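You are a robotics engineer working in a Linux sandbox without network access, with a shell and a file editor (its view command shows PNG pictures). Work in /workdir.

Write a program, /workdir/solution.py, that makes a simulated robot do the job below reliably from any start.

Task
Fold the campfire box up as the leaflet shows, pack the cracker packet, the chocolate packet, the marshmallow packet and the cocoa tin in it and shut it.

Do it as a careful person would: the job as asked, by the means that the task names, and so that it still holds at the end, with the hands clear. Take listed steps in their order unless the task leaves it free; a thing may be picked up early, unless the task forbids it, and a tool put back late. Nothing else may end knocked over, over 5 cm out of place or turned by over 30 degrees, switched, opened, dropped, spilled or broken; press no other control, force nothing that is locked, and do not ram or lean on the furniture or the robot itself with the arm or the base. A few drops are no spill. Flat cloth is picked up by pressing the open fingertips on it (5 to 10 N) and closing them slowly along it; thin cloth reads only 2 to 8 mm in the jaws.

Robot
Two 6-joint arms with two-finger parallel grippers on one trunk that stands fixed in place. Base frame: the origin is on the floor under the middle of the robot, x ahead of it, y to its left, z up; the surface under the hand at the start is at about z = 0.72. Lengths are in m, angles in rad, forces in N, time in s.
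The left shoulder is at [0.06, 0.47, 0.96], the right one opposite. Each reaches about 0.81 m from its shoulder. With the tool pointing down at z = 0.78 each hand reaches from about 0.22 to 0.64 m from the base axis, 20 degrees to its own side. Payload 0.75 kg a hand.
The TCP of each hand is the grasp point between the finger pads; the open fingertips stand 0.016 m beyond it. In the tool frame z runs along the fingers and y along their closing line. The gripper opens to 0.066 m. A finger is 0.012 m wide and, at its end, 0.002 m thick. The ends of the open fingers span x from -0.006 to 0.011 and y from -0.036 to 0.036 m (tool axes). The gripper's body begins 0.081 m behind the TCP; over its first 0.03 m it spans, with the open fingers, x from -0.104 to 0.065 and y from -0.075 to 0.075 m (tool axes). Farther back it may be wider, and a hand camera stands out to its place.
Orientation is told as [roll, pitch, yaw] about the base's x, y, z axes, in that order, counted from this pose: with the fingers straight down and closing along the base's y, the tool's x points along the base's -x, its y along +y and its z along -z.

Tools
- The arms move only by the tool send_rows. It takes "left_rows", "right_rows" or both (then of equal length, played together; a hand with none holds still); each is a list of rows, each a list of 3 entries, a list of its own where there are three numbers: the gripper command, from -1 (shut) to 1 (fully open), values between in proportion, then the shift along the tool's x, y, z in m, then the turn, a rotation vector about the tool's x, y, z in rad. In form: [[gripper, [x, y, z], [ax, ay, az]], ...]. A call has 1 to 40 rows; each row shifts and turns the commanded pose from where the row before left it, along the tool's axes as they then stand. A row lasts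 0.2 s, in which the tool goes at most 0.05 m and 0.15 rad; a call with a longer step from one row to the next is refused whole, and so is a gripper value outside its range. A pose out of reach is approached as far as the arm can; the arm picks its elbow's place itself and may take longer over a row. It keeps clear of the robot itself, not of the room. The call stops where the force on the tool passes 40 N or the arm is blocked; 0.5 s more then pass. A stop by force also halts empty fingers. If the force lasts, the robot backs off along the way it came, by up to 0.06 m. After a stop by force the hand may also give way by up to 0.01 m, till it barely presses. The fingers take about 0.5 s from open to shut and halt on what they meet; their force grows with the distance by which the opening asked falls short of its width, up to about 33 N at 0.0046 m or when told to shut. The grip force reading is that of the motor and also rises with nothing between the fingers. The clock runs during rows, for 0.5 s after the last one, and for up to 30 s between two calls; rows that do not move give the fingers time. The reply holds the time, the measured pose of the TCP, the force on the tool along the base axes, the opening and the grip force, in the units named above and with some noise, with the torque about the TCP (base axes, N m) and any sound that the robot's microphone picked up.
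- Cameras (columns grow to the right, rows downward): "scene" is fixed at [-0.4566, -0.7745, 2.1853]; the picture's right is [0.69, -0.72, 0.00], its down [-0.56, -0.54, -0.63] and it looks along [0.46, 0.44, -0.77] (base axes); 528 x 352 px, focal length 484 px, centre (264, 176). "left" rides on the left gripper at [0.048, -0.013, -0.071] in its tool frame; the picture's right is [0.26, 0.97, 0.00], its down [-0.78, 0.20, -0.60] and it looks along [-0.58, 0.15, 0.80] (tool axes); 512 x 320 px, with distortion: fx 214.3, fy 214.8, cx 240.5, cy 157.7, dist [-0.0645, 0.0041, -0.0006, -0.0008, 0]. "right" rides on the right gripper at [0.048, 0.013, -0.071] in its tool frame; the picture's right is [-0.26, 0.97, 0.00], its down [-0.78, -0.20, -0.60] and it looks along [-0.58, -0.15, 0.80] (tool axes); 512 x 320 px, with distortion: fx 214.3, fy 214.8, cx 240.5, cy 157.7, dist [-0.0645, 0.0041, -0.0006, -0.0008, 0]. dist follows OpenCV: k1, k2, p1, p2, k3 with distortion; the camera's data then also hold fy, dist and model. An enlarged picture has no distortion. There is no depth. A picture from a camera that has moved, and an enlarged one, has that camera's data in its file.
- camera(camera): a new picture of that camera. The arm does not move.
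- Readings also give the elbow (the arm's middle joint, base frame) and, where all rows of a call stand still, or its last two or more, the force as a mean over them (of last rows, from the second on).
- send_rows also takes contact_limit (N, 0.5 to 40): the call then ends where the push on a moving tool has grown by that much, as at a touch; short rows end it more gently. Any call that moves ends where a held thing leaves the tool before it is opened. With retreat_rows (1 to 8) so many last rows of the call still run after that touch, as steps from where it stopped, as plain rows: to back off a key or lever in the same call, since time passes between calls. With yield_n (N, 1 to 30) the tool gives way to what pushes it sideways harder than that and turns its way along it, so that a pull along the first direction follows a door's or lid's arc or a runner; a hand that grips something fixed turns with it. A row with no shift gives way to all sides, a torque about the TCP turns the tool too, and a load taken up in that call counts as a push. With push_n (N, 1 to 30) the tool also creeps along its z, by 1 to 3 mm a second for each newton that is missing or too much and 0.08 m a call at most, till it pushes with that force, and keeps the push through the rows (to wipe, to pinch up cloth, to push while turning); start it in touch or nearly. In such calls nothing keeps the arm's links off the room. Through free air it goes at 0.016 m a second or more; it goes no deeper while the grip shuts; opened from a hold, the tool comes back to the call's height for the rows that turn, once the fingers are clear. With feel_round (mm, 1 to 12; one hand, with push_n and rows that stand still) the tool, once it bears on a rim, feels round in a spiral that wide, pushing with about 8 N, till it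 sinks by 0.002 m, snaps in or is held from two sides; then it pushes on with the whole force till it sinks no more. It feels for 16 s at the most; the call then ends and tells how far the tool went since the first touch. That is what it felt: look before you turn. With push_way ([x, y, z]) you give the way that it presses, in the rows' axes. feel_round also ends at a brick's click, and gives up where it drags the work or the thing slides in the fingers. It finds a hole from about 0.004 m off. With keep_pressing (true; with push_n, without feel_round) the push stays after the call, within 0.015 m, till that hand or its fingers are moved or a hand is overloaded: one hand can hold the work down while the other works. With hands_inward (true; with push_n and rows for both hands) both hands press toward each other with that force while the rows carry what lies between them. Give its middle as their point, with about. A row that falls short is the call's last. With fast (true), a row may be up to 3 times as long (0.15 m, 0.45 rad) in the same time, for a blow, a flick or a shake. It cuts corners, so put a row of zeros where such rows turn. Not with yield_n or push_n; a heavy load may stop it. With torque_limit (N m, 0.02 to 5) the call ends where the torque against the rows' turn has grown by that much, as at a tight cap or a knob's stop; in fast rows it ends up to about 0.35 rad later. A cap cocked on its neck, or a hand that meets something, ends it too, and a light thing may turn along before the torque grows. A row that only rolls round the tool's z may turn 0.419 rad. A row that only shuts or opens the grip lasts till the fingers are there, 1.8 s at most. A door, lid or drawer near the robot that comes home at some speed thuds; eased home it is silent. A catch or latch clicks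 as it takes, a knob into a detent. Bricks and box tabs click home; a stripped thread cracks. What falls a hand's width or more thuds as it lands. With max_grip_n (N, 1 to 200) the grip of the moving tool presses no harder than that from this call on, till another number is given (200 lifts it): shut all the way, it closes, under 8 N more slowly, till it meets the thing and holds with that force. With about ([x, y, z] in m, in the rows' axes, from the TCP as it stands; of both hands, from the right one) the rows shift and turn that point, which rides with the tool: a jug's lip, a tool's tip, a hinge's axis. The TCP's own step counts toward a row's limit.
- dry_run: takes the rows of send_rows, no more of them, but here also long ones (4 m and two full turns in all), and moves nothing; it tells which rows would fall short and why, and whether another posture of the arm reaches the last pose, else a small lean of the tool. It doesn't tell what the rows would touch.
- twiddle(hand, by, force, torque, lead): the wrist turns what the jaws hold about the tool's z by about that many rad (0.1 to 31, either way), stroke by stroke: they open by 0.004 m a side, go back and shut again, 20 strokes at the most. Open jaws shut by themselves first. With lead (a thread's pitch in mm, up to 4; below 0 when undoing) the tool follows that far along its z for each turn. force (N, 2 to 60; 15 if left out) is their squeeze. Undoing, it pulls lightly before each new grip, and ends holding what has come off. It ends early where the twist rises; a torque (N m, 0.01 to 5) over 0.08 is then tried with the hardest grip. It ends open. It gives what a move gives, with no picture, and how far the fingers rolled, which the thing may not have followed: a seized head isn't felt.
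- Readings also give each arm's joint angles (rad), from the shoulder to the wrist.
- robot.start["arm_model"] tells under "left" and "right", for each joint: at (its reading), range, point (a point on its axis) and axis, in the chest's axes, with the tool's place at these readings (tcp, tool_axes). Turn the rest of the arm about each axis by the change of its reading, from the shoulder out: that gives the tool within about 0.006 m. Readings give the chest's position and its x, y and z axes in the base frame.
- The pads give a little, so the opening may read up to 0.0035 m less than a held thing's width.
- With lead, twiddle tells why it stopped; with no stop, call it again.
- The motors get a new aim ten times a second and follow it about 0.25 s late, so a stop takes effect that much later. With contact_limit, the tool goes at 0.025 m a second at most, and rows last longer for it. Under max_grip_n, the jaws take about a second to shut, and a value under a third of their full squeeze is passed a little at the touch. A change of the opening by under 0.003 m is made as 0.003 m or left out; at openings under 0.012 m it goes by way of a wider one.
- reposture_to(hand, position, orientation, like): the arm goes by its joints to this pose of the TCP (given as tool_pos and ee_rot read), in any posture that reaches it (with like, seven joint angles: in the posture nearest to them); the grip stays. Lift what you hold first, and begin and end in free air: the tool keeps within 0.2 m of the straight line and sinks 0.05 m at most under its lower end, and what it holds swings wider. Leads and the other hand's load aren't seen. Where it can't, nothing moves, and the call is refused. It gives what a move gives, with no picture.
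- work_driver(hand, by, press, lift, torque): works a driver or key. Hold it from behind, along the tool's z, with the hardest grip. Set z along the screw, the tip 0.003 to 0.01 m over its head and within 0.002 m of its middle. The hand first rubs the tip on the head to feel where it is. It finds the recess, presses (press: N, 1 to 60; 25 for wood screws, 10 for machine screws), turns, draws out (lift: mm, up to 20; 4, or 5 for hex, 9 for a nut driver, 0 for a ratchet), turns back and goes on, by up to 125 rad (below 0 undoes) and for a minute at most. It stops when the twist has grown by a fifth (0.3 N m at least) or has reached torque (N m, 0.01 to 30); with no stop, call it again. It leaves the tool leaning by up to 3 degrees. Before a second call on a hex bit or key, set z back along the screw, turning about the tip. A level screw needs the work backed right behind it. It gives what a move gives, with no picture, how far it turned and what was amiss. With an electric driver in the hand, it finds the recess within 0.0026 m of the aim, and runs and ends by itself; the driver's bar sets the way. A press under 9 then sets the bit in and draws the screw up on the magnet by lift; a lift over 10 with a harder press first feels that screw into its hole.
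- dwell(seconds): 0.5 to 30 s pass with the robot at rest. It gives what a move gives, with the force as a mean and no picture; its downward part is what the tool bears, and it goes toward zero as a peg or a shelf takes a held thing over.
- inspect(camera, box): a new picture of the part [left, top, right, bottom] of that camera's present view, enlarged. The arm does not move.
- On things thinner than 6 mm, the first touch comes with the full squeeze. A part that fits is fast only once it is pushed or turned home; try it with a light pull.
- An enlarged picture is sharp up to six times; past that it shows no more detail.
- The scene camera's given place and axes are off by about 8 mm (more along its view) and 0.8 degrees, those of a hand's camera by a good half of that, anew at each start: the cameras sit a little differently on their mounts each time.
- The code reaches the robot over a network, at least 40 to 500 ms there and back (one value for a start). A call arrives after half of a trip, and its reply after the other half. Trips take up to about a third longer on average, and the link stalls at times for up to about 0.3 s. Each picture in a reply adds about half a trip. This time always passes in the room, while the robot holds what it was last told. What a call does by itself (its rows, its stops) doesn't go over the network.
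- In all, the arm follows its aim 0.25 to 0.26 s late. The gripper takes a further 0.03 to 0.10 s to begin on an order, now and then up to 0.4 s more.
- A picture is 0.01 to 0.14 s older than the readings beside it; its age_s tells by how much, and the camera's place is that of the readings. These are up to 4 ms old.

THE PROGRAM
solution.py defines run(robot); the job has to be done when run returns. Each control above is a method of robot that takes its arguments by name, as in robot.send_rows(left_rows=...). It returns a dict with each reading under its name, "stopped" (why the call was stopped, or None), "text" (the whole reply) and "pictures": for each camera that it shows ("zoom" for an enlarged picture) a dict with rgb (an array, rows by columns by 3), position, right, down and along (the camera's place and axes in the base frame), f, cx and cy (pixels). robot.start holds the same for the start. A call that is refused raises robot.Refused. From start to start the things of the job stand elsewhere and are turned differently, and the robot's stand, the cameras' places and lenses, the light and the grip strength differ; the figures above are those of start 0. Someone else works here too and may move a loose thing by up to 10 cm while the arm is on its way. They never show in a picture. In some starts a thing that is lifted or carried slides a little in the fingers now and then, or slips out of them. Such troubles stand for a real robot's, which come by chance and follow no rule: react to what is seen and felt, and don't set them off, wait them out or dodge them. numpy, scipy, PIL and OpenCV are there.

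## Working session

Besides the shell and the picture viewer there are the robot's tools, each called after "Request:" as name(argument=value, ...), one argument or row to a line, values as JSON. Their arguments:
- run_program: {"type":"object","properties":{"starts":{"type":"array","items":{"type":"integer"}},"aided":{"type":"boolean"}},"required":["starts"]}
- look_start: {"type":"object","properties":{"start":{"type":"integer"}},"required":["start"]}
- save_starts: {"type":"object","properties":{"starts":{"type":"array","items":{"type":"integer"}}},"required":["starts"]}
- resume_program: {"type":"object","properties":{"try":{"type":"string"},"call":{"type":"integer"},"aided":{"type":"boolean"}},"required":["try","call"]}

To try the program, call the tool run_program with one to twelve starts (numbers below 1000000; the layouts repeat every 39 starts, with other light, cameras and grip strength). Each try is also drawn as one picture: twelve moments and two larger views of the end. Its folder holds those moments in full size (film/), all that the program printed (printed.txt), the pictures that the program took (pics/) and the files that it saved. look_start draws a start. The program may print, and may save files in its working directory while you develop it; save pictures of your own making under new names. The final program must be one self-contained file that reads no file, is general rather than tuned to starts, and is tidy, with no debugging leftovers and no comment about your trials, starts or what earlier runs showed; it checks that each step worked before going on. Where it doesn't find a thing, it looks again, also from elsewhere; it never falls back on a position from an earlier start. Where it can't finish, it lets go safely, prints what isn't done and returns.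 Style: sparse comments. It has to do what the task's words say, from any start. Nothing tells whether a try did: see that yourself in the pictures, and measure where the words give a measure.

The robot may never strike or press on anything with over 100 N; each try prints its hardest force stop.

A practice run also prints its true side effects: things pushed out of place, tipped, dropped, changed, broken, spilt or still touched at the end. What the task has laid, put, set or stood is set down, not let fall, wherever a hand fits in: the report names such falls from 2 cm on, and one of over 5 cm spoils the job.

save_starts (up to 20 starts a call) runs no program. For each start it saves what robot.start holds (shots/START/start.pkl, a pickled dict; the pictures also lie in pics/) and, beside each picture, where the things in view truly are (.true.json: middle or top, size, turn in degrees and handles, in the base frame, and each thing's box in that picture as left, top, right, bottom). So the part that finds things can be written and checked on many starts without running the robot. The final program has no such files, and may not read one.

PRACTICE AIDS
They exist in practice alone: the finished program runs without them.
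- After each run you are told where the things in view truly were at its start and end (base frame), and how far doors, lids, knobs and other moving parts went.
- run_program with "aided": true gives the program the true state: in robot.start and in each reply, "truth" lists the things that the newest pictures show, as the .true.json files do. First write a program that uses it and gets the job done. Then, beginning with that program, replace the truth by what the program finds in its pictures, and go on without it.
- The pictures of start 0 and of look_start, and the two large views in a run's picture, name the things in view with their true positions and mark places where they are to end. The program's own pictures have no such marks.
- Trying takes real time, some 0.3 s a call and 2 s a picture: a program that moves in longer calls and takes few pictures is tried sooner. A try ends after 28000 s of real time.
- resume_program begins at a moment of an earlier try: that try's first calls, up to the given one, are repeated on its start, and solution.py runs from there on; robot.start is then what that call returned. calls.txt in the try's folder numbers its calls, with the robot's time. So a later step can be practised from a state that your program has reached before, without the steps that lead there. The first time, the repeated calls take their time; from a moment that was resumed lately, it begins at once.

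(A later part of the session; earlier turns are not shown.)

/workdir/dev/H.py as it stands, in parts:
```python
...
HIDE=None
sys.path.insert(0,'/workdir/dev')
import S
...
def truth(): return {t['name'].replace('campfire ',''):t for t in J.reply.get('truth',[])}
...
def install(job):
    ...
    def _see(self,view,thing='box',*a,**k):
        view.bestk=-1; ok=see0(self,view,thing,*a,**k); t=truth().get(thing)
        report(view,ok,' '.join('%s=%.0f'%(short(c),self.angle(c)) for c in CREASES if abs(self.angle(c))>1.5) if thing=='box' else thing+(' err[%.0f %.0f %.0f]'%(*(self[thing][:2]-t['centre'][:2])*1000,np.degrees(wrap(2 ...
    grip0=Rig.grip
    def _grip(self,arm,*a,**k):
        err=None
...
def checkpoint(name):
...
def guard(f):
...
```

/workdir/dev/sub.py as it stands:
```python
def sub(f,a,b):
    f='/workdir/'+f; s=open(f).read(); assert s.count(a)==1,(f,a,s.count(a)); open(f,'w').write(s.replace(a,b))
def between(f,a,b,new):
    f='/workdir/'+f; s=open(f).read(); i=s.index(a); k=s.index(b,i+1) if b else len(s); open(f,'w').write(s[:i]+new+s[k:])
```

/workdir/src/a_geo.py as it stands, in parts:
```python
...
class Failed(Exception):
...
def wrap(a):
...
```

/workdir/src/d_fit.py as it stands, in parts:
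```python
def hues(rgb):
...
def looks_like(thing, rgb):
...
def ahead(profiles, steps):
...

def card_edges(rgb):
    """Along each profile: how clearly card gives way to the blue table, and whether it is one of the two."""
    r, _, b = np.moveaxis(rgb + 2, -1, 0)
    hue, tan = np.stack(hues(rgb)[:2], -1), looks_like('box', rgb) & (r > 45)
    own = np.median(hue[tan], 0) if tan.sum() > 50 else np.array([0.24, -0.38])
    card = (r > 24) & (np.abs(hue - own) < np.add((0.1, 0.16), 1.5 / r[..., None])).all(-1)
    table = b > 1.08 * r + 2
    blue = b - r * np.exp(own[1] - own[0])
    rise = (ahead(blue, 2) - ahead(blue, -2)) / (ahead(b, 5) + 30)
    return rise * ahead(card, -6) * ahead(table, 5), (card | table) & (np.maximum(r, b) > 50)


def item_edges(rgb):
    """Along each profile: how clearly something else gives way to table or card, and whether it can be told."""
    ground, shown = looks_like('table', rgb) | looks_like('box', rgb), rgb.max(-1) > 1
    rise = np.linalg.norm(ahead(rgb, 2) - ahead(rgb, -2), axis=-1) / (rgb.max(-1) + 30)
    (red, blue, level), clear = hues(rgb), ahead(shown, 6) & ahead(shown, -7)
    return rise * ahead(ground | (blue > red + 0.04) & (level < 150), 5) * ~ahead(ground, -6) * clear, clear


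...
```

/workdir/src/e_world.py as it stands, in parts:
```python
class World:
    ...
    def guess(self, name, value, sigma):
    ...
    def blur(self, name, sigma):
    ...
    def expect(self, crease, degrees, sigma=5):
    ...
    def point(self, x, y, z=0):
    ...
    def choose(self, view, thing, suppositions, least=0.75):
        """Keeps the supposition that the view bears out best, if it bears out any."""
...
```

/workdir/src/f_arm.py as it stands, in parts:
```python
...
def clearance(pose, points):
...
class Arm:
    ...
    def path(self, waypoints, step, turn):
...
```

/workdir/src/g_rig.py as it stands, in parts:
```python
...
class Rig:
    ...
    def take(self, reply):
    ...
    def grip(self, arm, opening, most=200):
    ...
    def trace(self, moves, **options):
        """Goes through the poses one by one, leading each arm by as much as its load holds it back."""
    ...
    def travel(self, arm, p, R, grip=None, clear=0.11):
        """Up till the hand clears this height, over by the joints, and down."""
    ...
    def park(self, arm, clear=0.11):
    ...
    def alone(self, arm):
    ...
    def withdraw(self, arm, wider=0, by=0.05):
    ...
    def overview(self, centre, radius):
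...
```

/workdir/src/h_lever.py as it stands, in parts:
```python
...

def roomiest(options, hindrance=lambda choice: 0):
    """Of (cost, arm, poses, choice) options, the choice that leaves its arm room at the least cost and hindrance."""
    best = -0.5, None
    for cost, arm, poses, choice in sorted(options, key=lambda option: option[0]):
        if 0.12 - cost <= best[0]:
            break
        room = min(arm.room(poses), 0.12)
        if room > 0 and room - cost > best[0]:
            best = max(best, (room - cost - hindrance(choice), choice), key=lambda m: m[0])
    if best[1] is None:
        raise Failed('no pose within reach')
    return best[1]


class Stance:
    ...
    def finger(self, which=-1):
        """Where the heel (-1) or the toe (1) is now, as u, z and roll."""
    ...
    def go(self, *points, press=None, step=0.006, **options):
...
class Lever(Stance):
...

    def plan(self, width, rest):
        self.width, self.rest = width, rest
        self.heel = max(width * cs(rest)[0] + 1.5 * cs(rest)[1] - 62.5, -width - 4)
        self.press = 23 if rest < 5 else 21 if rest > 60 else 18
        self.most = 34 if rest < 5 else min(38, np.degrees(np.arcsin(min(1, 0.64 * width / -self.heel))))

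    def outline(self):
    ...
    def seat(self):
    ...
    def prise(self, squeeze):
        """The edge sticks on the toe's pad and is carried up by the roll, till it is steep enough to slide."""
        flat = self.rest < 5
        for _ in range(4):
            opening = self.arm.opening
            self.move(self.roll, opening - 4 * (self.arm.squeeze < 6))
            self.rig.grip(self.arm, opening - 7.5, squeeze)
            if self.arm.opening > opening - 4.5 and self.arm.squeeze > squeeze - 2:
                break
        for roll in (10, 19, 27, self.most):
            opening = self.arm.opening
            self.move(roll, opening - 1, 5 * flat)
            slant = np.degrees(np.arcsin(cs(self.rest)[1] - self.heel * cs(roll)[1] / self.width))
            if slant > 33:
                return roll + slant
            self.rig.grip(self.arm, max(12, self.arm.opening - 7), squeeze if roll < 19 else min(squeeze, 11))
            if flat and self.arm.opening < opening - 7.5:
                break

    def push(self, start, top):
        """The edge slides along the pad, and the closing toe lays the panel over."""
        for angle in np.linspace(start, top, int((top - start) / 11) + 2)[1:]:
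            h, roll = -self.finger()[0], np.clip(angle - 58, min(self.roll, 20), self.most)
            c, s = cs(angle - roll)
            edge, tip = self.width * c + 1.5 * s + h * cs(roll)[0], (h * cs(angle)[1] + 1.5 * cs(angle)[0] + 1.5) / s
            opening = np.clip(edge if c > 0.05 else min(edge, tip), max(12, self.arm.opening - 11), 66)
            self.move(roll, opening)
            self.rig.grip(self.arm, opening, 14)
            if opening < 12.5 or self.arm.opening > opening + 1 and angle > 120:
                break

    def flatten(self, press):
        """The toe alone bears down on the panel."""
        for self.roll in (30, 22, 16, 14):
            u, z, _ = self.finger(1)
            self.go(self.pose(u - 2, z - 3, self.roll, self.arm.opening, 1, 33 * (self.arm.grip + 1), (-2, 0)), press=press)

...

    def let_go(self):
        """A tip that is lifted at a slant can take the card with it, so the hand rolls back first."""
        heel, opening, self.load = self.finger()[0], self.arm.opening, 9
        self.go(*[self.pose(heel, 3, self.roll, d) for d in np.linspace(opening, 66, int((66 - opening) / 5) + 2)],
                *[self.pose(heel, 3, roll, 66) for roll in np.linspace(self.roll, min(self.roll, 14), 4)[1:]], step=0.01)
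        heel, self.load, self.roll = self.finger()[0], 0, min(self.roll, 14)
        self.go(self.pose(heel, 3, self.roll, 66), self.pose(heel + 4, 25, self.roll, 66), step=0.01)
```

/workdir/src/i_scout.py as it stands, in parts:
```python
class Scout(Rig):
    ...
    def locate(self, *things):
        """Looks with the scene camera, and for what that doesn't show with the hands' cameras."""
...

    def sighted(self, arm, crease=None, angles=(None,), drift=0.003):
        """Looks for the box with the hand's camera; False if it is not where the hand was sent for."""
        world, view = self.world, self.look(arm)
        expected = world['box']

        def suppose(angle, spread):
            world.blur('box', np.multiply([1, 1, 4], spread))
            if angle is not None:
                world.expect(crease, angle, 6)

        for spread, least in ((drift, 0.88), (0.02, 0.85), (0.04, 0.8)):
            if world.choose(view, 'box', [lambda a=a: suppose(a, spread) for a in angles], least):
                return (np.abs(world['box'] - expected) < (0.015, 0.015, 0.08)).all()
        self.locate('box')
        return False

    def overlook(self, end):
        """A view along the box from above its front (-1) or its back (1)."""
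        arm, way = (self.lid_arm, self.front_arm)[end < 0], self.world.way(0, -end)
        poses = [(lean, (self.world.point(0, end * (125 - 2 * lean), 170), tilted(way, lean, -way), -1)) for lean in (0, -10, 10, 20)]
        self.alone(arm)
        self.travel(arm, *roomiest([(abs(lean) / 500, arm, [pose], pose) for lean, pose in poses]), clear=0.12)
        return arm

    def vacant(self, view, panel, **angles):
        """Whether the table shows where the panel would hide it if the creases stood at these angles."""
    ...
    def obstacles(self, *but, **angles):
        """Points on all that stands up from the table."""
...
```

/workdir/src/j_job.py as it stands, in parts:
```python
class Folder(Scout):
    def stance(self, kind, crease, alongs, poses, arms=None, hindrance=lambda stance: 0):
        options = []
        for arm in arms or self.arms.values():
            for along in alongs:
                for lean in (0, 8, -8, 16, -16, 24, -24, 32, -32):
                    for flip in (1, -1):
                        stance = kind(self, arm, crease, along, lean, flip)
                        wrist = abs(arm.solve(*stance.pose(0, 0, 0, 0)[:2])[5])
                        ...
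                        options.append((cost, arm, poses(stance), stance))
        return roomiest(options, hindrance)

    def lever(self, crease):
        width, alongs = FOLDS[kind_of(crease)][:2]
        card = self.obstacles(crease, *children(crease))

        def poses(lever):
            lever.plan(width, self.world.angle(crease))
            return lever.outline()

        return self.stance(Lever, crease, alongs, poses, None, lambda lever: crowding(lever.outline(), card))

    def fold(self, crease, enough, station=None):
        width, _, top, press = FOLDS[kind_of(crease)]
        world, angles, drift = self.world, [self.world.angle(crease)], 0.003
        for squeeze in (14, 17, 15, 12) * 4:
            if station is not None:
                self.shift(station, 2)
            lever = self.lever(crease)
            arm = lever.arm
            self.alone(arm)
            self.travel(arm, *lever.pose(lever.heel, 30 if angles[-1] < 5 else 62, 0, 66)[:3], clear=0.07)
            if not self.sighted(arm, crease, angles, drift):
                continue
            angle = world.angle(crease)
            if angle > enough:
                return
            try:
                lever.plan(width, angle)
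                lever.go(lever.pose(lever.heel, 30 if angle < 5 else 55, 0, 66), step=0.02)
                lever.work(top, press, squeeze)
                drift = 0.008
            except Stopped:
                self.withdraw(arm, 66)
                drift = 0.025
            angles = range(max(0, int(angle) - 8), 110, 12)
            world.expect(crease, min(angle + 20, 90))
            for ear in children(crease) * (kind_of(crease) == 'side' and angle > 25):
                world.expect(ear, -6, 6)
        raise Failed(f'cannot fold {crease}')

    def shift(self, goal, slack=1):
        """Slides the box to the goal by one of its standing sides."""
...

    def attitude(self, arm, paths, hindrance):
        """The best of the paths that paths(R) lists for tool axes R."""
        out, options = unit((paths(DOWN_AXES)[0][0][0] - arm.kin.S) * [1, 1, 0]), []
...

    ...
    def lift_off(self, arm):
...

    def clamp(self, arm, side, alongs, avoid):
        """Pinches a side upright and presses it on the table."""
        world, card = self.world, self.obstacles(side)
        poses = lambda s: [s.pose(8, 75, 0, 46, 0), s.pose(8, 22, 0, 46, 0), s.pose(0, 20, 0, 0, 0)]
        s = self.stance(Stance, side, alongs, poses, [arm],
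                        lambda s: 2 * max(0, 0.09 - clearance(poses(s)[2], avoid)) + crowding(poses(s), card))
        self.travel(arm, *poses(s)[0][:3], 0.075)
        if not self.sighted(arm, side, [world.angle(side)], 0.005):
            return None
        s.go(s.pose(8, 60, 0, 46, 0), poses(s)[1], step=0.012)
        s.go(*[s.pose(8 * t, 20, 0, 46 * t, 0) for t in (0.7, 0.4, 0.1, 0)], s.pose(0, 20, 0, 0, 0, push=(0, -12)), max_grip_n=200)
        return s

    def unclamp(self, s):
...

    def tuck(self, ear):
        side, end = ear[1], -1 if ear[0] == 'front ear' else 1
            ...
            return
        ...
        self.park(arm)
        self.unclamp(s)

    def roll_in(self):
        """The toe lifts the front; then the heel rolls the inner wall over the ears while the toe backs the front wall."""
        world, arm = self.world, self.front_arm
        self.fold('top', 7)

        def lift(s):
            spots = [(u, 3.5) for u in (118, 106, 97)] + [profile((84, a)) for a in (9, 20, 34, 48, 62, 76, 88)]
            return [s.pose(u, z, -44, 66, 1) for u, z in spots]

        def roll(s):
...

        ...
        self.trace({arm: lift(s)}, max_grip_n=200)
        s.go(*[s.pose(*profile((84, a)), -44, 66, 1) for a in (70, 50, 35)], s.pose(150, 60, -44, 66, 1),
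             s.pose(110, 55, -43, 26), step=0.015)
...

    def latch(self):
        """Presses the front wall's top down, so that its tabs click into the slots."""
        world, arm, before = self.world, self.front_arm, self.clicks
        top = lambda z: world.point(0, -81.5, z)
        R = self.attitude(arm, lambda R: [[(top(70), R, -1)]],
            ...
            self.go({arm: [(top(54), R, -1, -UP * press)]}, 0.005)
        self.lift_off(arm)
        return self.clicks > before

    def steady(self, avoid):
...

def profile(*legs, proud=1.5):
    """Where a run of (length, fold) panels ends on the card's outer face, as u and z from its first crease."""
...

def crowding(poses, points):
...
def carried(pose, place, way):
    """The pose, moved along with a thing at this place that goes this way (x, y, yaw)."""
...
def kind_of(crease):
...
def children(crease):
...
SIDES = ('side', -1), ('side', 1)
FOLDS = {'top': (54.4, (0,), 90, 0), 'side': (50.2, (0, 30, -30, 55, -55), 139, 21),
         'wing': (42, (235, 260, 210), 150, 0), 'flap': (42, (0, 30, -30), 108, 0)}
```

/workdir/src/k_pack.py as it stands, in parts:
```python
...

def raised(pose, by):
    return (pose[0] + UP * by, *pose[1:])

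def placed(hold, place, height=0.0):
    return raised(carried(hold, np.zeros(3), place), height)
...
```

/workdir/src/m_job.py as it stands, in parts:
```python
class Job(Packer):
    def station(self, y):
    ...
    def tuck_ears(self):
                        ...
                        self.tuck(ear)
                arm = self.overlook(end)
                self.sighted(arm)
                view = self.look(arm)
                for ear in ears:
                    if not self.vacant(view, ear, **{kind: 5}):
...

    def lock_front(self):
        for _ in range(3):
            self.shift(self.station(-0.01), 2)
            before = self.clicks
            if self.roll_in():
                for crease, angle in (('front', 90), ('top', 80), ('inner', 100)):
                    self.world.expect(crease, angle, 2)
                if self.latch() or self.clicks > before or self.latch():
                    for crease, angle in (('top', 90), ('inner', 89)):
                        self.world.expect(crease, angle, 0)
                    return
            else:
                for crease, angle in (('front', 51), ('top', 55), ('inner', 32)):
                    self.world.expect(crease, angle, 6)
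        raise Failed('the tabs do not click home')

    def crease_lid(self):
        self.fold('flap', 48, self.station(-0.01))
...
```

View /tmp/m.png

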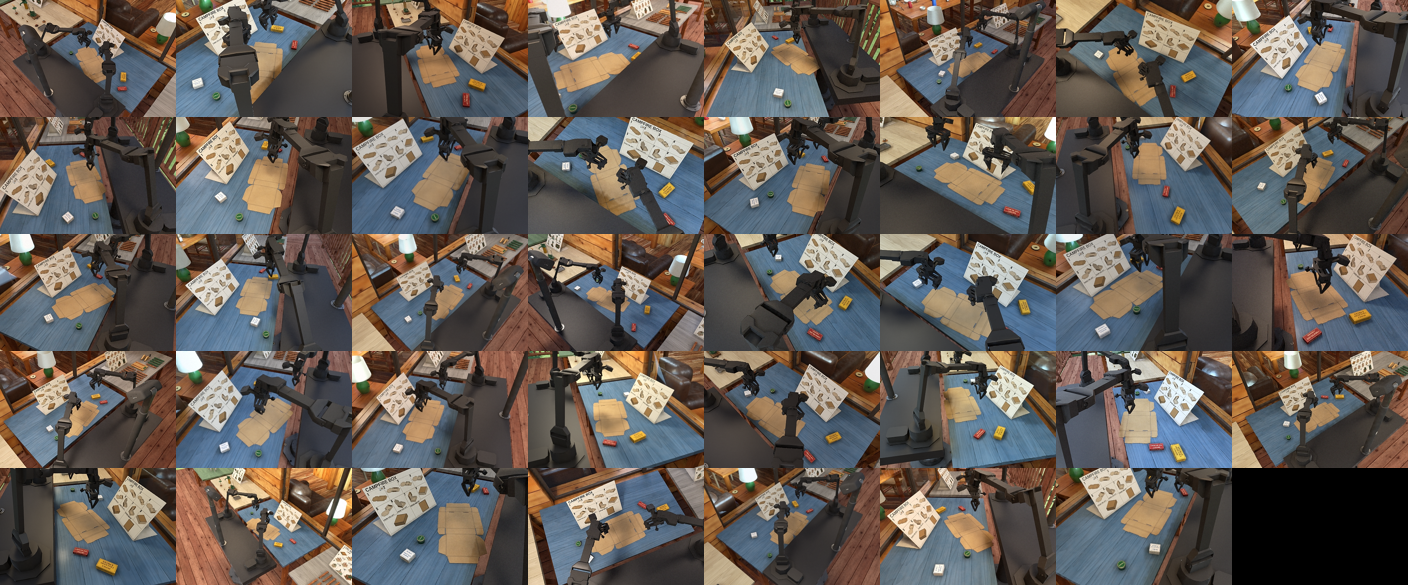

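```bash
cd /workdir && cat > /tmp/e.py <<'EOF'
import sys,re; sys.path.insert(0,'/workdir/dev')
from sub import *
between('src/d_fit.py','def card_edges(','def item_edges(','''def card_edges(rgb):
    """Along each profile: how clearly card gives way to the blue table or the red floor, and whether it is one of these."""
    r, g, b = np.moveaxis(rgb + 2, -1, 0)
    hue, tan = np.stack(hues(rgb)[:2], -1), looks_like('box', rgb) & (r > 45)
    own = np.median(hue[tan], 0) if tan.sum() > 50 else np.array([0.24, -0.38])
    card = (r > 24) & (np.abs(hue - own) < np.add((0.1, 0.16), 1.5 / r[..., None])).all(-1)
    table, floor = b > 1.08 * r + 2, (hue - own > (0.19, -0.03)).all(-1) & (r > 45)
    blue, red = b - r * np.exp(own[1] - own[0]), r - g * np.exp(own[0])
    rise = sum((ahead(more, 2) - ahead(more, -2)) / (ahead(level, 5) + 30) * ahead(ground, 5)
               for more, level, ground in ((blue, b, table), (red, g, floor)))
    return rise * ahead(card, -6), (card | table | floor) & (np.maximum(r, b) > 50)


''')
# roomiest tolerance
sub('src/h_lever.py','def roomiest(options, hindrance=lambda choice: 0):','def roomiest(options, hindrance=lambda choice: 0, worst=np.inf):')
sub('src/h_lever.py','best = -0.5, None','best = -worst, None')
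sub('src/k_pack.py','return roomiest(options, hindrance)','return roomiest(options, hindrance, 0.5)')
# lever
sub('src/h_lever.py','''    def plan(self, width, rest):
        self.width, self.rest = width, rest
''','''    def plan(self, width, rest, top):
        self.width, self.rest, self.top, self.reached = width, rest, top, 0
''')
sub('src/h_lever.py',"self.most = 34 if rest < 5 else min(38,","self.most = min(top, 34) if rest < 5 else min(top, 38,")
sub('src/h_lever.py',"        for roll in (10, 19, 27, self.most):\n","        for roll in np.unique(np.minimum((10, 19, 27, 38), self.most)):\n")
sub('src/h_lever.py',"            if slant > 33:\n                return roll + slant\n","            self.reached = roll + slant\n            if slant > 33:\n                return True\n")
sub('src/h_lever.py','''    def push(self, start, top):
        """The edge slides along the pad, and the closing toe lays the panel over."""
        for angle in np.linspace(start, top, int((top - start) / 11) + 2)[1:]:
''','''    def push(self):
        """The edge slides along the pad, and the closing toe lays the panel over."""
        start = max(self.rest, self.reached)
        for angle in np.linspace(start, self.top, max(0, int((self.top - start) / 11 + 2)))[1:]:
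''')
sub('src/h_lever.py',"            self.rig.grip(self.arm, opening, 14)\n","            self.rig.grip(self.arm, opening, 14)\n            self.reached = angle\n")
between('src/h_lever.py','    def flatten(','    def let_go(','''    def flatten(self, torque):
        """The toe alone bears down on the panel."""
        for self.roll in (30, 22, 16, 14):
            u, z, _ = self.finger(1)
            self.go(self.pose(u - 2, z - 3, self.roll, self.arm.opening, 1, 33 * (self.arm.grip + 1), (-2, 0)),
                    press=np.clip(1000 * torque / -u, 19, 25))

    def work(self, torque, squeeze):
        """Card springs back, so the panel is laid far over and held till its crease takes a set; gives the likely rest."""
        self.seat()
        if self.rest >= 33 or self.prise(squeeze if self.rest < 5 else 9):
            self.push()
            if self.finger(1)[0] < -0.3 * self.width:
                if torque:
                    self.flatten(torque)
                self.rig.take(self.rig.robot.dwell(seconds=20))
                self.reached = 163
        self.let_go()
        return max(self.rest, 0.6 * (self.reached - 12))

''')
between('src/j_job.py','    def lever(','    def attitude(','''    def lever(self, crease):
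        width, alongs, top, _ = FOLDS[kind_of(crease)]
        card = self.obstacles(crease, *children(crease))

        def poses(lever):
            lever.plan(width, self.world.angle(crease), top)
            return lever.outline()

        return self.stance(Lever, crease, alongs, poses, None, lambda lever: crowding(lever.outline(), card))

    def fold(self, crease, enough, station=None):
        width, _, top, torque = FOLDS[kind_of(crease)]
        world, angles, drift = self.world, [self.world.angle(crease)], 0.003
        self.shift(station, 2)
        for squeeze in (14, 17, 15, 12) * 5:
            lever = self.lever(crease)
            arm = lever.arm
            self.alone(arm)
            self.travel(arm, *lever.pose(lever.heel, 30 if max(angles) < 5 else 62, 0, 66)[:3], clear=0.07)
            if not self.sighted(arm, crease, angles, drift):
                continue
            angle = world.angle(crease)
            angles, drift = [angle], 0.004
            if angle > enough:
                return
            if self.shift(station, 2):
                continue
            try:
                lever.plan(width, angle, top)
                lever.go(lever.pose(lever.heel, 30 if angle < 5 else 55, 0, 66), step=0.02)
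                likely, drift = lever.work(torque, squeeze), 0.008
            except Stopped:
                self.withdraw(arm, 66)
                likely, drift = max(angle, 0.6 * (lever.reached - 5)), 0.02
            angles = [likely, *np.arange(max(0, angle - 4), likely + 15, 12)]
            world.expect(crease, likely)
            for ear in children(crease) * (kind_of(crease) == 'side' and likely > 70):
                world.expect(ear, *((-26, 13) if likely > 85 else (0, 4)))
        raise Failed(f'cannot fold {crease}')

    def shift(self, goal, slack=1):
        """Slides the box to the goal by one of its standing sides; True if it had to."""
        world = self.world
        for attempt in range(7):
            start = world['box']
            way = np.zeros(3) if goal is None else np.r_[goal[:2] - start[:2], wrap(goal[2] - start[2])]
            if (np.abs(way) < np.multiply((0.008, 0.015, 0.04), 1 + 0.2 * attempt if attempt else slack)).all():
                return attempt > 0
            options = []
            for side in (side for side in SIDES if world.angle(side) > 40):
                for part in (1, 0.6, 0.3):
                    with suppress(Failed):
                        poses = lambda s: pinch(s, 33)[:2] + [carried(pinch(s, 33)[-1], start, way * part * t) for t in (0.5, 1)]
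                        card = self.obstacles(side, *children(side))
                        options.append((self.stance(Stance, side, FOLDS['side'][1], poses, None, lambda s: crowding(pinch(s, 33)[1:2], card)), part))
                        break
            if not options:
                return attempt > 0
            s, part = max(options, key=lambda option: option[1] - abs(option[0].lean) / 200)
            self.alone(s.arm)
            self.travel(s.arm, *pinch(s, 33)[0][:3], clear=0.07)
            if not self.sighted(s.arm, drift=0.005):
                continue
            start, way, held = world['box'], way * part + start - world['box'], pinch(s, 33)[-1]
            with suppress(Stopped):
                s.go(*pinch(s, 33), step=0.012, max_grip_n=20)
                s.go(*[carried(raised(held, 0.002), start, way * t) for t in np.linspace(0, 1, 6)], carried(held, start, way), step=0.012)
            p, R = s.arm.pose()
            world.guess('box', start + np.r_[(p - carried(held, start, way)[0])[:2], 0] + way, 0.003)
            self.unpinch(s, 33)
            self.sighted(s.arm, drift=0.008)
        return True

    def unpinch(self, s, z):
        with suppress(Slipped):
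            s.go(pinch(s, z)[-1])
        s.go(*pinch(s, z)[::-1], step=0.012, max_grip_n=200)

''')
between('src/j_job.py','    def clamp(','    def tuck(','''    def clamp(self, arm, side, alongs, avoid):
        """Pinches a side upright and presses it on the table."""
        card = self.obstacles(side)
        s = self.stance(Stance, side, alongs, lambda s: pinch(s, 20, 8)[:2] + pinch(s, 20)[-1:], [arm],
                        lambda s: 2 * max(0, 0.09 - clearance(pinch(s, 20)[-1], avoid)) + crowding(pinch(s, 20, 8)[1::4], card))
        self.travel(arm, *pinch(s, 20, 8)[0][:3], 0.075)
        if self.sighted(arm, side, [self.world.angle(side)], 0.005):
            s.go(*pinch(s, 20, 8), s.pose(0, 20, 0, 0, 0, push=(0, -12)), step=0.01, max_grip_n=200)
            return s

''')
sub('src/j_job.py',"        self.unclamp(s)\n","        self.unpinch(s, 20, 8)\n")
sub('src/j_job.py',"    def unpinch(self, s, z):\n        with suppress(Slipped):\n            s.go(pinch(s, z)[-1])\n        s.go(*pinch(s, z)[::-1]","    def unpinch(self, s, *how):\n        with suppress(Slipped):\n            s.go(pinch(s, *how)[-1])\n        s.go(*pinch(s, *how)[::-1]")
sub('src/j_job.py',"def profile(",'''def pinch(s, z, out=14):
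    """Poses that come down astride a standing wall, even one that leans out, and shut on it upright."""
    return [s.pose(out * t, height, 0, (30 + 2 * out) * t, 0) for t, height in ((1, 75), (1, z), (0.7, z), (0.4, z), (0.1, z), (0, z))]


def raised(pose, by):
    return (pose[0] + UP * by, *pose[1:])


def profile(''')
between('src/k_pack.py','def raised(','def placed(','')
sub('src/j_job.py',"'top': (54.4, (0,), 90, 0), 'side': (50.2, (0, 30, -30, 55, -55), 139, 21)","'top': (54.4, (0,), 26, 0), 'side': (50.2, (0, 30, -30, 55, -55), 139, 0.47)")
# roll-in
sub('src/j_job.py',"        world, arm = self.world, self.front_arm\n        self.fold('top', 7)\n","        world, arm = self.world, self.front_arm\n        flat = world.angle('front') < 20\n        if flat:\n            self.fold('top', 7)\n")
sub('src/j_job.py',"            return [s.pose(u, z, -44, 66, 1) for u, z in spots]\n","            return [s.pose(u, z, -44, 66, 1) for u, z in (spots if flat else [(75, 25)] + [profile((38, a)) for a in (40, 60, 75, 84)])]\n")
between('src/j_job.py',"        s.go(*[s.pose(*profile((84, a)), -44, 66, 1) for a in (70, 50, 35)]",'    def latch(','''        if flat:
            s.go(*[s.pose(*profile((84, a)), -44, 66, 1) for a in (70, 50, 35)], s.pose(150, 60, -44, 66, 1),
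                 s.pose(110, 55, -43, 26), step=0.015)
        self.trace({arm: roll(s)[0 if flat else 9:]})
        self.seat_tabs(s)
        self.lift_off(self.lid_arm)
        self.park(self.lid_arm)

    def seat_tabs(self, s):
        """Pinches the double wall shut, lifting the tabs if they drag on the base, and draws them down into their slots."""
        arm = s.arm
        for pose in (s.pose(2.5, 18, 0, 28, 1), s.pose(2.5, 9, 0, 28, 1)):
            with suppress(Slipped):
                s.go(pose)
        with suppress(Slipped):
            self.grip(arm, 0)
        for pull in (0, 4, 8, 12, -6, -12, -18, -22, 0):
            if pull == 0 or (pull > 0) == (arm.opening > 10):
                u, z, _ = s.finger(1)
                with suppress(Slipped):
                    s.go(s.pose(u, z + np.sign(pull + 1), 0, arm.opening, 1, 0, (0, pull)))
        u, z, _ = s.finger(0)
        s.go(s.pose(u, z + 3, 0, 34, 0), s.pose(u, 85, 0, 34, 0))

''')
between('src/j_job.py',"        world, arm, before = self.world, self.front_arm, self.clicks","        top = lambda","        world, arm = self.world, self.front_arm\n")
sub('src/j_job.py',"        self.lift_off(arm)\n        return self.clicks > before\n","        self.lift_off(arm)\n")
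between('src/i_scout.py','    def sighted(','    def overlook(','''    def sighted(self, arm, crease=None, angles=(None,), drift=0.003):
        """Looks for the box with the hand's camera, then the scene's; False if it is not where the hand was sent for."""
        world, expected = self.world, self.world['box']

        def suppose(angle, spread):
            world.blur('box', np.multiply([1, 1, 4], spread))
            if angle is not None:
                world.expect(crease, angle, 6)

        for look in (lambda: self.look(arm), lambda: self.overview(world.point(0, 75), 0.36)):
            view = look()
            for spread, least in ((drift, 0.88), (0.02, 0.85), (0.04, 0.8)):
                if world.choose(view, 'box', [lambda a=a: suppose(a, spread) for a in angles], least):
                    return (np.abs(world['box'] - expected) < (0.015, 0.015, 0.08)).all()
        self.locate('box')
        return False

''')
sub('src/i_scout.py',"        self.travel(arm, *roomiest([(abs(lean) / 500, arm, [pose], pose) for lean, pose in poses]), clear=0.12)\n        return arm\n","        self.travel(arm, *roomiest([(abs(lean) / 500, arm, [pose], pose) for lean, pose in poses]), clear=0.12)\n        return self.look(arm)\n")
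sub('src/m_job.py',"                arm = self.overlook(end)\n                self.sighted(arm)\n                view = self.look(arm)\n","                view = self.overlook(end)\n")
between('src/m_job.py','    def lock_front(','    def crease_lid(','''    def lock_front(self):
        world = self.world
        rest = lambda *angles: [world.expect(crease, *angle) for crease, angle in zip(('front', 'top', 'inner'), angles)]
        for _ in range(4):
            self.shift(self.station(-0.01), 2)
            before = self.clicks
            self.roll_in()
            rest((90, 1), (82, 3), (98, 3))
            if self.vacant(self.overlook(-1), 'front', front=50):
                self.latch()
                if self.clicks > before:
                    return rest((90, 0), (90, 0), (89, 0))
            rest((52, 6), (40, 10), (55, 15))
        raise Failed('the tabs do not click home')

''')
sub('dev/H.py',"        view.bestk=-1; ok=see0(self,view,thing,*a,**k); t=truth().get(thing)\n","        view.bestk=-1; ok=see0(self,view,thing,*a,**k); t=truth().get(thing)\n        if not ok and not os.path.exists('ov/%03d.pkl'%view.no):\n            import copy; v=copy.copy(view); v.rgb=v.rgb.round().astype('u1'); pickle.dump((v,self,thing,TR),open('ov/%03d.pkl'%view.no,'wb'))\n")
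EOF
python3 /tmp/e.py && sed -n '/def roll_in/,/def seat_tabs/p' src/j_job.py; cat dev/off.py dev/pics.py | head -60
```

```text
    def roll_in(self):
        """The toe lifts the front; then the heel rolls the inner wall over the ears while the toe backs the front wall."""
        world, arm = self.world, self.front_arm
        flat = world.angle('front') < 20
        if flat:
            self.fold('top', 7)

        def lift(s):
            spots = [(u, 3.5) for u in (118, 106, 97)] + [profile((84, a)) for a in (9, 20, 34, 48, 62, 76, 88)]
            return [s.pose(u, z, -44, 66, 1) for u, z in (spots if flat else [(75, 25)] + [profile((38, a)) for a in (40, 60, 75, 84)])]

        def roll(s):
            path = [s.pose(*profile((88, a)), -43, 20) for a in (32, 48, 62, 76)]
            for total, tilt, r in ((0, -40, 33), (22, -35, 33), (45, -30, 33), (62, -25, 32), (78, -20, 32), (93, -15, 31),
                                   (107, -10, 30), (120, -5, 30), (135, 0, 31), (150, 0, 34), (163, 0, 36), (173, 0, 37)):
                top = min(0.7 * total, 88)
                u, z = profile((49.9, 91), (6.8, top), (r, total - top))
                path.append(s.pose(u, z, tilt, max(20 if total < 90 else 12.5, (np.interp(total, (90, 120), (14, 3)) - u) / cs(tilt)[0])))
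            return path

        s = self.stance(Stance, 'front', [0], lambda s: (lift(s) + roll(s))[::3], [arm])
        self.park(arm)
        self.hold(self.lid_arm, [(0, 30), (0, 45)], roll(s)[6::2] + lift(s)[-1:])
        self.travel(arm, *lift(s)[0][:3], 0.06)
        world.see(self.look(arm))
        self.trace({arm: lift(s)}, max_grip_n=200)
        if flat:
            s.go(*[s.pose(*profile((84, a)), -44, 66, 1) for a in (70, 50, 35)], s.pose(150, 60, -44, 66, 1),
                 s.pose(110, 55, -43, 26), step=0.015)
        self.trace({arm: roll(s)[0 if flat else 9:]})
        self.seat_tabs(s)
        self.lift_off(self.lid_arm)
        self.park(self.lid_arm)

    def seat_tabs(self, s):
import sys,pickle; sys.path.insert(0,'/workdir/dev')
from S import *
import S
def load(ck):
    job=Job.__new__(Job); n,d=pickle.load(open('/workdir/runs/'+ck,'rb')); job.__dict__.update(d); return job
import json,glob,os,numpy as np,cv2
def rundir(n):
    if '_' in str(n): return '/workdir/runs/%03d_start%s'%(int(n.split('_')[0]),n.split('_')[1])
    runs=sorted(glob.glob('/workdir/runs/*'),key=lambda p:int(os.path.basename(p).split('_')[0]))
    return runs[-1] if n=='-' else [r for r in runs if int(os.path.basename(r).split('_')[0])==int(n)][0]
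def load(f):
    p=json.load(open(f[:-4]+'.json'))
    for k in('position','right','down','along'): p[k]=np.array(p[k])
    p['rgb']=cv2.imread(f)[...,::-1].copy(); return p
def proj(p,P):
    P=np.asarray(P)-p['position']; d=P@p['along']; x=P@p['right']/d; y=P@p['down']/d
    if 'dist' in p:
        k1,k2,p1,p2,k3=p['dist']; r=x*x+y*y; s=1+k1*r+k2*r*r
        x,y=x*s+2*p1*x*y+p2*(r+2*x*x),y*s+p1*(r+2*y*y)+2*p2*x*y
    return np.stack([x*p['f']+p['cx'],y*p.get('fy',p['f'])+p['cy']],-1)
def plane(p,o,a,b,ra,rb,res):
    A,B=np.meshgrid(np.arange(*ra,res),np.arange(*rb,res))
    uv=proj(p,o+A[...,None]*a+B[...,None]*b).astype('f4')
    return cv2.remap(p['rgb'],uv[...,0],uv[...,1],cv2.INTER_LINEAR)
def grid(im,ra,rb,res,step=0.01,lab=2):
    ov=im.copy()
    for k in range(int(np.ceil(ra[0]/step)),int(ra[1]/step)+1):
        c=int(round((k*step-ra[0])/res)); cv2.line(ov,(c,0),(c,im.shape[0]),(255,255,255),1)
        if k%lab==0: cv2.putText(im,'%d'%round(k*step*1000),(c-8,10),0,0.35,(255,255,0)); cv2.putText(ov,'%d'%round(k*step*1000),(c-8,10),0,0.35,(255,255,0))
    for k in range(int(np.ceil(rb[0]/step)),int(rb[1]/step)+1):
        c=int(round((k*step-rb[0])/res)); cv2.line(ov,(0,c),(im.shape[1],c),(255,255,255),1)
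        if k%lab==0: cv2.putText(im,'%d'%round(k*step*1000),(0,c+4),0,0.35,(255,255,0)); cv2.putText(ov,'%d'%round(k*step*1000),(0,c+4),0,0.35,(255,255,0))
    return cv2.addWeighted(im,0.8,ov,0.2,0)
```

```bash
cd /workdir && cat > /tmp/e.py <<'EOF'
import sys,re; sys.path.insert(0,'/workdir/dev')
from sub import *
between('src/m_job.py','    def lock_front(','    def crease_lid(','''    def lock_front(self):
        world, before = self.world, self.clicks
        rest = lambda *angles: [world.expect(crease, *angle) for crease, angle in zip(('front', 'top', 'inner'), angles)]
        for _ in range(5):
            if world.angle('front') < 80:
                self.shift(self.station(-0.01), 2)
                before = self.clicks
                self.roll_in()
                rest((90, 1), (82, 3), (98, 3))
            if not self.vacant(self.overlook(-1), 'front', front=50):
                rest((52, 6), (40, 10), (55, 15))
                continue
            self.latch()
            if self.clicks > before:
                return rest((90, 0), (90, 0), (89, 0))
        raise Failed('the tabs do not click home')

''')
EOF
python3 /tmp/e.py
cat > solution.py <<'EOF'
import sys,os; sys.path.insert(0,'/workdir/dev')
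import H
from H import *
STEPS=('survey','make_room','raise_sides','tuck_ears','lock_front','crease_lid','fill','shut')
def run(robot):
    if robot.start['clock']>1:
        j=start(robot,'074_start13/ck_tuck_ears.pkl'); guard(lambda:job(j,STEPS[4:]))
    else:
        j=start(robot); guard(lambda:job(j,STEPS[:4]))
def job(j,steps):
    for step in steps:
        getattr(j,step)(); checkpoint(step); print('NOTE real',time.strftime('%H:%M:%S'))
EOF
python3 -c "
import sys; sys.path.insert(0,'dev'); import H"; python3 /tmp/t5.py "[2,5]"
```

```text
 2 cra(0,0) cho(0,0) | r0@0.31 r-16@0.49 |  1s
 5 mar(0,0) coc(0,0) | - r0@0.44 | Pcho(-14,0)  1s
```

Request:
resume_program(
  try="074_start13",
  call=421,
  aided=true,
)

```text
start 13: the program ran to its end; ended at 1757 s after 409 calls; force stops 0; side effects: none; picture: runs/075_start13/film.png
truly, at the start (base frame, m): campfire box middle [0.466, 0.004, 0.721], turned -3.0 degrees; cracker packet middle [0.642, -0.325, 0.734], turned 53.0 degrees; campfire box inside top [0.466, 0.006, 0.723], turned -3.0 degrees; chocolate packet middle [0.383, -0.306, 0.729], turned -78.0 degrees; marshmallow packet middle [0.656, 0.338, 0.734], turned -101.0 degrees; cocoa tin middle [0.354, 0.445, 0.734], turned -46.0 degrees; campfire box left front ear middle [0.344, -0.102, 0.721], turned to -0.0 degrees (shut 90.0, open 0.0); campfire box inner wall middle [0.457, -0.164, 0.721], turned to -0.0 degrees (shut 90.0, open 0.0); campfire box wall top middle [0.459, -0.136, 0.721], turned to -0.0 degrees (shut 90.0, open 0.0); campfire box front wall middle [0.46, -0.107, 0.721], turned to -0.0 degrees (shut 90.0, open 0.0); campfire box left back ear middle [0.356, 0.122, 0.721], turned to 0.0 degrees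 (shut 90.0, open 0.0); campfire box left side middle [0.35, 0.01, 0.721], turned to 0.0 degrees (shut 90.0, open 0.0); campfire box left lid wing middle [0.372, 0.231, 0.721], turned to 0.0 degrees (shut 90.0, open 0.0); campfire box right front ear middle [0.577, -0.114, 0.721], turned to -0.0 degrees (shut 90.0, open 0.0); campfire box back wall middle [0.472, 0.116, 0.721], turned to -0.0 degrees (shut 90.0, open 0.0); campfire box lid middle [0.478, 0.222, 0.721], turned to 0.0 degrees (shut 90.0, open 0.0)
truly, at the end (base frame, m): campfire box middle [0.396, -0.015, 0.721], turned 1.0 degrees; cracker packet middle [0.368, 0.016, 0.737], turned 2.0 degrees; campfire box inside top [0.396, -0.014, 0.723], turned 1.0 degrees; chocolate packet middle [0.415, -0.449, 0.729], turned -1.0 degrees; marshmallow packet middle [0.656, 0.338, 0.734], turned -101.0 degrees; cocoa tin middle [0.444, 0.024, 0.748], turned -97.0 degrees; campfire box lid flap middle [0.392, 0.297, 0.738], turned to 51.2 degrees (shut 90.0, open 0.0); campfire box left lid wing middle [0.306, 0.205, 0.741], turned to 89.1 degrees (shut 90.0, open 0.0); campfire box lid middle [0.393, 0.203, 0.722], turned to -0.0 degrees (shut 90.0, open 0.0)
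truly, parts that move: campfire box left front ear turns from 90 (shut) to 0 (open) degrees: -0 at the start, -31.1 to 160.3 on the way, 89.6 at the end; campfire box inner wall turns from 90 (shut) to 0 (open) degrees: -0 at the start, -0.1 to 109.1 on the way, 89.4 at the end; campfire box wall top turns from 90 (shut) to 0 (open) degrees: -0 at the start, -0 to 97.4 on the way, 89.7 at the end; campfire box front wall turns from 90 (shut) to 0 (open) degrees: -0 at the start, -0.1 to 90.5 on the way, 89.4 at the end; campfire box left back ear turns from 90 (shut) to 0 (open) degrees: 0 at the start, -31.6 to 163.9 on the way, 83.9 at the end; campfire box left side turns from 90 (shut) to 0 (open) degrees: 0 at the start, 0 to 148.9 on the way, 89.9 at the end; campfire box left lid wing turns from 90 (shut) to 0 (open) degrees: 0 at the start, 0 to 149.2 on the way, 89.1 at the end; campfire box right front ear turns from 90 (shut) to 0 (open) degrees: -0 at the start, -70.3 to 172 on the way, 89.6 at the end
```

```bash
cd /workdir; dev/ov | sed -E 's/ (lbe|rbe|ls|rs|lfe|rfe)=[-0-9]+//g' | cut -c1-150
```

```text
  VIEW 424 right ok n39 1.00 | b[0 -1 -1]
#439 grip A[-11.7 4.5] B[40.0 28.8] o57.1 S10 Fz25 iw=19 wt=14 b[2 4 -1]  
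  VIEW 443 right ok n39 1.00 top=5 | iw=5 b[2 -0 -1]
#455 grip A[-10.9 4.4] B[43.1 30.0] o59.7 S9 Fz20 iw=24 wt=14 b[2 1 -1]  
  VIEW 459 right ok n40 1.00 top=7 | iw=9 b[2 -1 -2]
  VIEW 464 right ok n51 1.00 top=9 | iw=9 b[2 -2 -1]
#488 1070 trace r A[-29.6 31.3 -0.9] B[2.0 30.8] o31.6 S2 F[-1 -1 4] T0.17 fw=88 iw=37 wt=97 b[2 -3 -1] ERR stopped in row 1 (right hand): the held th
#489 1071 trace r A[-26.1 30.2 -0.8] B[1.2 29.8] o27.3 S2 F[-2 -0 1] T0.08 fw=89 iw=43 wt=97 b[3 -2 -1] ERR stopped in row 2 (right hand): the held th
#490 1073 trace r A[-22.8 28.1 -1.2] B[-2.2 27.6] o20.6 S4 F[-3 -2 2] T0.17 fw=89 iw=57 wt=97 b[4 2 -0] ERR stopped in row 3 (right hand): the held th
NOTE vacant front 434 0
  VIEW 512 right ok n67 1.00 front=90 top=82 inner=98 | fw=90 iw=99 wt=80 b[-1 -4 -1]
CHECKPOINT lock_front 519
NOTE real 15:22:55
  VIEW 524 left ok n43 1.00 front=90 top=90 inner=89 flap=-2 | iw=89 b[-3 -3 -0]
#542 grip A[-21.5 3.1] B[23.8 32.9] o54.2 S8 Fz26 iw=89 lf=52 b[-3 -5 -1]  
  VIEW 546 left ok n42 1.00 front=90 top=90 inner=89 flap=25 | iw=89 lf=27 b[-5 -3 -1]
#567 grip A[-13.5 3.5] B[14.1 25.7] o35.4 S11 Fz25 iw=89 lf=64 b[-1 -16 -1]  
  VIEW 571 left ok n43 1.00 front=90 top=90 inner=89 flap=38 | iw=89 lf=36 b[-4 -3 -1]
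  VIEW 573 left ok n44 1.00 front=90 top=90 inner=89 flap=34 | iw=89 lf=36 b[-4 -3 -1]
#592 grip A[-23.7 3.2] B[2.4 23.6] o33.1 S0 Fz18 iw=89 lf=101 b[-2 -6 -1]  
  VIEW 596 left ok n44 0.98 front=90 top=90 inner=89 flap=50 | iw=89 lf=51 b[-5 -2 -1]
  VIEW 598 left ok n78 0.99 front=90 top=90 inner=89 flap=51 | lf=51 b[-3 -2 -1]
#615 grip A[-23.4 3.4] B[22.4 32.9] o54.5 S9 Fz26 lf=51 llw=52 b[0 -3 -1]  
  VIEW 619 left ok n103 0.96 front=90 top=90 inner=89 flap=51 lw=30 | lf=51 llw=27 b[-2 -3 -1]
  VIEW 621 left ok n62 1.00 front=90 top=90 inner=89 flap=51 lw=30 | fw=89 iw=89 wt=90 b[-0 -4 -1]
  VIEW 626 left ok n60 1.00 front=90 top=90 inner=89 flap=51 lw=30 | fw=89 iw=89 wt=90 b[0 -4 -1]
  VIEW 628 left ok n104 0.96 front=90 top=90 inner=89 flap=51 lw=31 | lf=51 llw=27 b[-2 -4 -1]
#653 grip A[-23.1 3.3] B[-14.0 10.5] o11.6 S1 Fz18 lf=51 llw=147 b[-3 -4 -1]  
  VIEW 658 left ok n87 1.00 front=90 top=90 inner=89 flap=51 lw=88 | lf=51 llw=89 b[-3 -4 -1]
  VIEW 660 left ok n72 0.99 front=90 top=90 inner=89 flap=51 lw=88 | lf=51 llw=89 b[-3 -2 -0]
#678 grip A[-18.9 3.9] B[25.6 33.6] o53.6 S8 Fz22 lf=51 llw=89 rlw=52 b[-3 -2 -0]  
  VIEW 682 left ok n101 0.97 front=90 top=90 inner=89 flap=51 lw=88 rw=30 | lf=51 llw=89 rlw=27 b[-4 -2 -0]
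#704 grip A[-19.0 4.2] B[4.7 22.8] o30.2 S0 Fz3 lf=51 llw=89 rlw=96 b[-6 -3 1] ERR stopped in row 1 (left hand): the held thing left the tool; the com
  VIEW 709 left ok n98 0.96 front=90 top=90 inner=89 flap=51 lw=88 rw=54 | lf=51 llw=89 rlw=49 b[-3 -3 0]
#732 grip A[-30.0 4.0] B[-21.6 10.6] o10.7 S2 Fz15 lf=51 llw=89 rlw=158 b[-4 -1 0]  
  VIEW 737 left ok n89 0.98 front=90 top=90 inner=89 flap=51 lw=88 rw=95 | lf=51 llw=89 rlw=95 b[-3 -2 -0]
CHECKPOINT crease_lid 737
NOTE real 15:34:06
  VIEW 740 right ok n68 0.99 cracker packet err[3 3 1] | fw=89 iw=89 lf=51 llw=89 wt=90 b[-3 -2 -0]
  VIEW 742 right ok n67 1.00 cracker packet err[3 5 1] | fw=89 iw=89 lf=51 llw=89 wt=90 b[-3 -2 -0]
  VIEW 750 right ok n41 1.00 front=90 top=90 inner=89 flap=51 lw=88 rw=95 | fw=89 iw=89 wt=90 b[-3 -1 -0]
  VIEW 750 right ok n30 0.73 cracker packet err[-3 4 0] | fw=89 iw=89 wt=90 b[-7 0 0]
  VIEW 761 right ok n55 0.95 cracker packet err[4 1 1] | fw=89 iw=89 wt=90 b[-6 2 0]
  VIEW 764 left ok n57 0.88 cracker packet err[3 1 1] | fw=89 iw=89 wt=90 b[-6 2 0]
  VIEW 766 left ok n56 0.82 cracker packet err[3 1 1] | fw=89 iw=89 wt=90 b[-6 2 0]
  VIEW 774 left ok n51 1.00 front=90 top=90 inner=89 flap=50 lw=89 rw=95 | fw=89 iw=89 wt=90 b[-4 -0 0]
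  VIEW 774 left ok n40 0.87 cracker packet err[2 1 0] | fw=89 iw=89 wt=90 b[-5 0 0]
  VIEW 785 left ok n53 0.83 cracker packet err[5 1 0] | fw=89 iw=89 wt=90 b[-5 -0 0]
  VIEW 787 left ok n37 0.69 cocoa tin err[5 1 46] | lf=51 llw=89 rlw=95 b[-5 0 0]
  VIEW 789 left ok n34 0.63 cocoa tin err[5 1 46] | lf=51 llw=89 rlw=95 b[-5 0 0]
  VIEW 797 left ok n46 0.98 front=90 top=90 inner=89 flap=50 lw=89 rw=95 | fw=89 iw=89 wt=90 b[-5 0 -0]
  VIEW 797 left ok n39 0.95 cocoa tin err[7 3 46] | fw=89 iw=89 wt=90 b[-5 0 -0]
  VIEW 810 scene ok n32 0.94 cocoa tin err[9 10 -83] | lf=51 llw=89 b[-4 1 -0]
  VIEW 814 scene ok n32 0.94 cocoa tin err[8 10 -83] | lf=51 llw=89 b[-4 1 -0]
  VIEW 818 scene ok n27 0.82 cocoa tin err[5 9 -83] | lf=51 llw=89 b[-4 1 -0]
  VIEW 822 scene ok n27 0.84 cocoa tin err[2 6 -83] | lf=51 llw=89 b[-4 1 -0]
  VIEW 824 left BAD n15 0.54 cocoa tin err[2 6 -83] | fw=89 iw=89 wt=90 b[-4 1 -0]
  VIEW 826 scene ok n23 0.72 cocoa tin err[1 2 -83] | lf=51 llw=89 b[-4 1 -0]
  VIEW 828 left BAD n15 0.54 cocoa tin err[1 2 -83] | fw=89 iw=89 wt=90 b[-4 1 -0]
  VIEW 830 scene ok n27 0.84 cocoa tin err[1 6 -83] | lf=51 llw=89 b[-3 1 0]
  File "/workdir/dev/H.py", line 84, in guard
  File "solution.py", line 7, in <lambda>
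  File "solution.py", line 12, in job
    getattr(j,step)(); checkpoint(step); print('NOTE real',time.strftime('%H:%M:%S'))
  File "/workdir/src/m_job.py", line 70, in fill
  File "/workdir/src/k_pack.py", line 166, in pack
  File "/workdir/src/k_pack.py", line 96, in move
  File "/workdir/src/k_pack.py", line 84, in pick
    raise Failed(f'cannot take the {name}')
S.Failed: cannot take the cocoa tin
```

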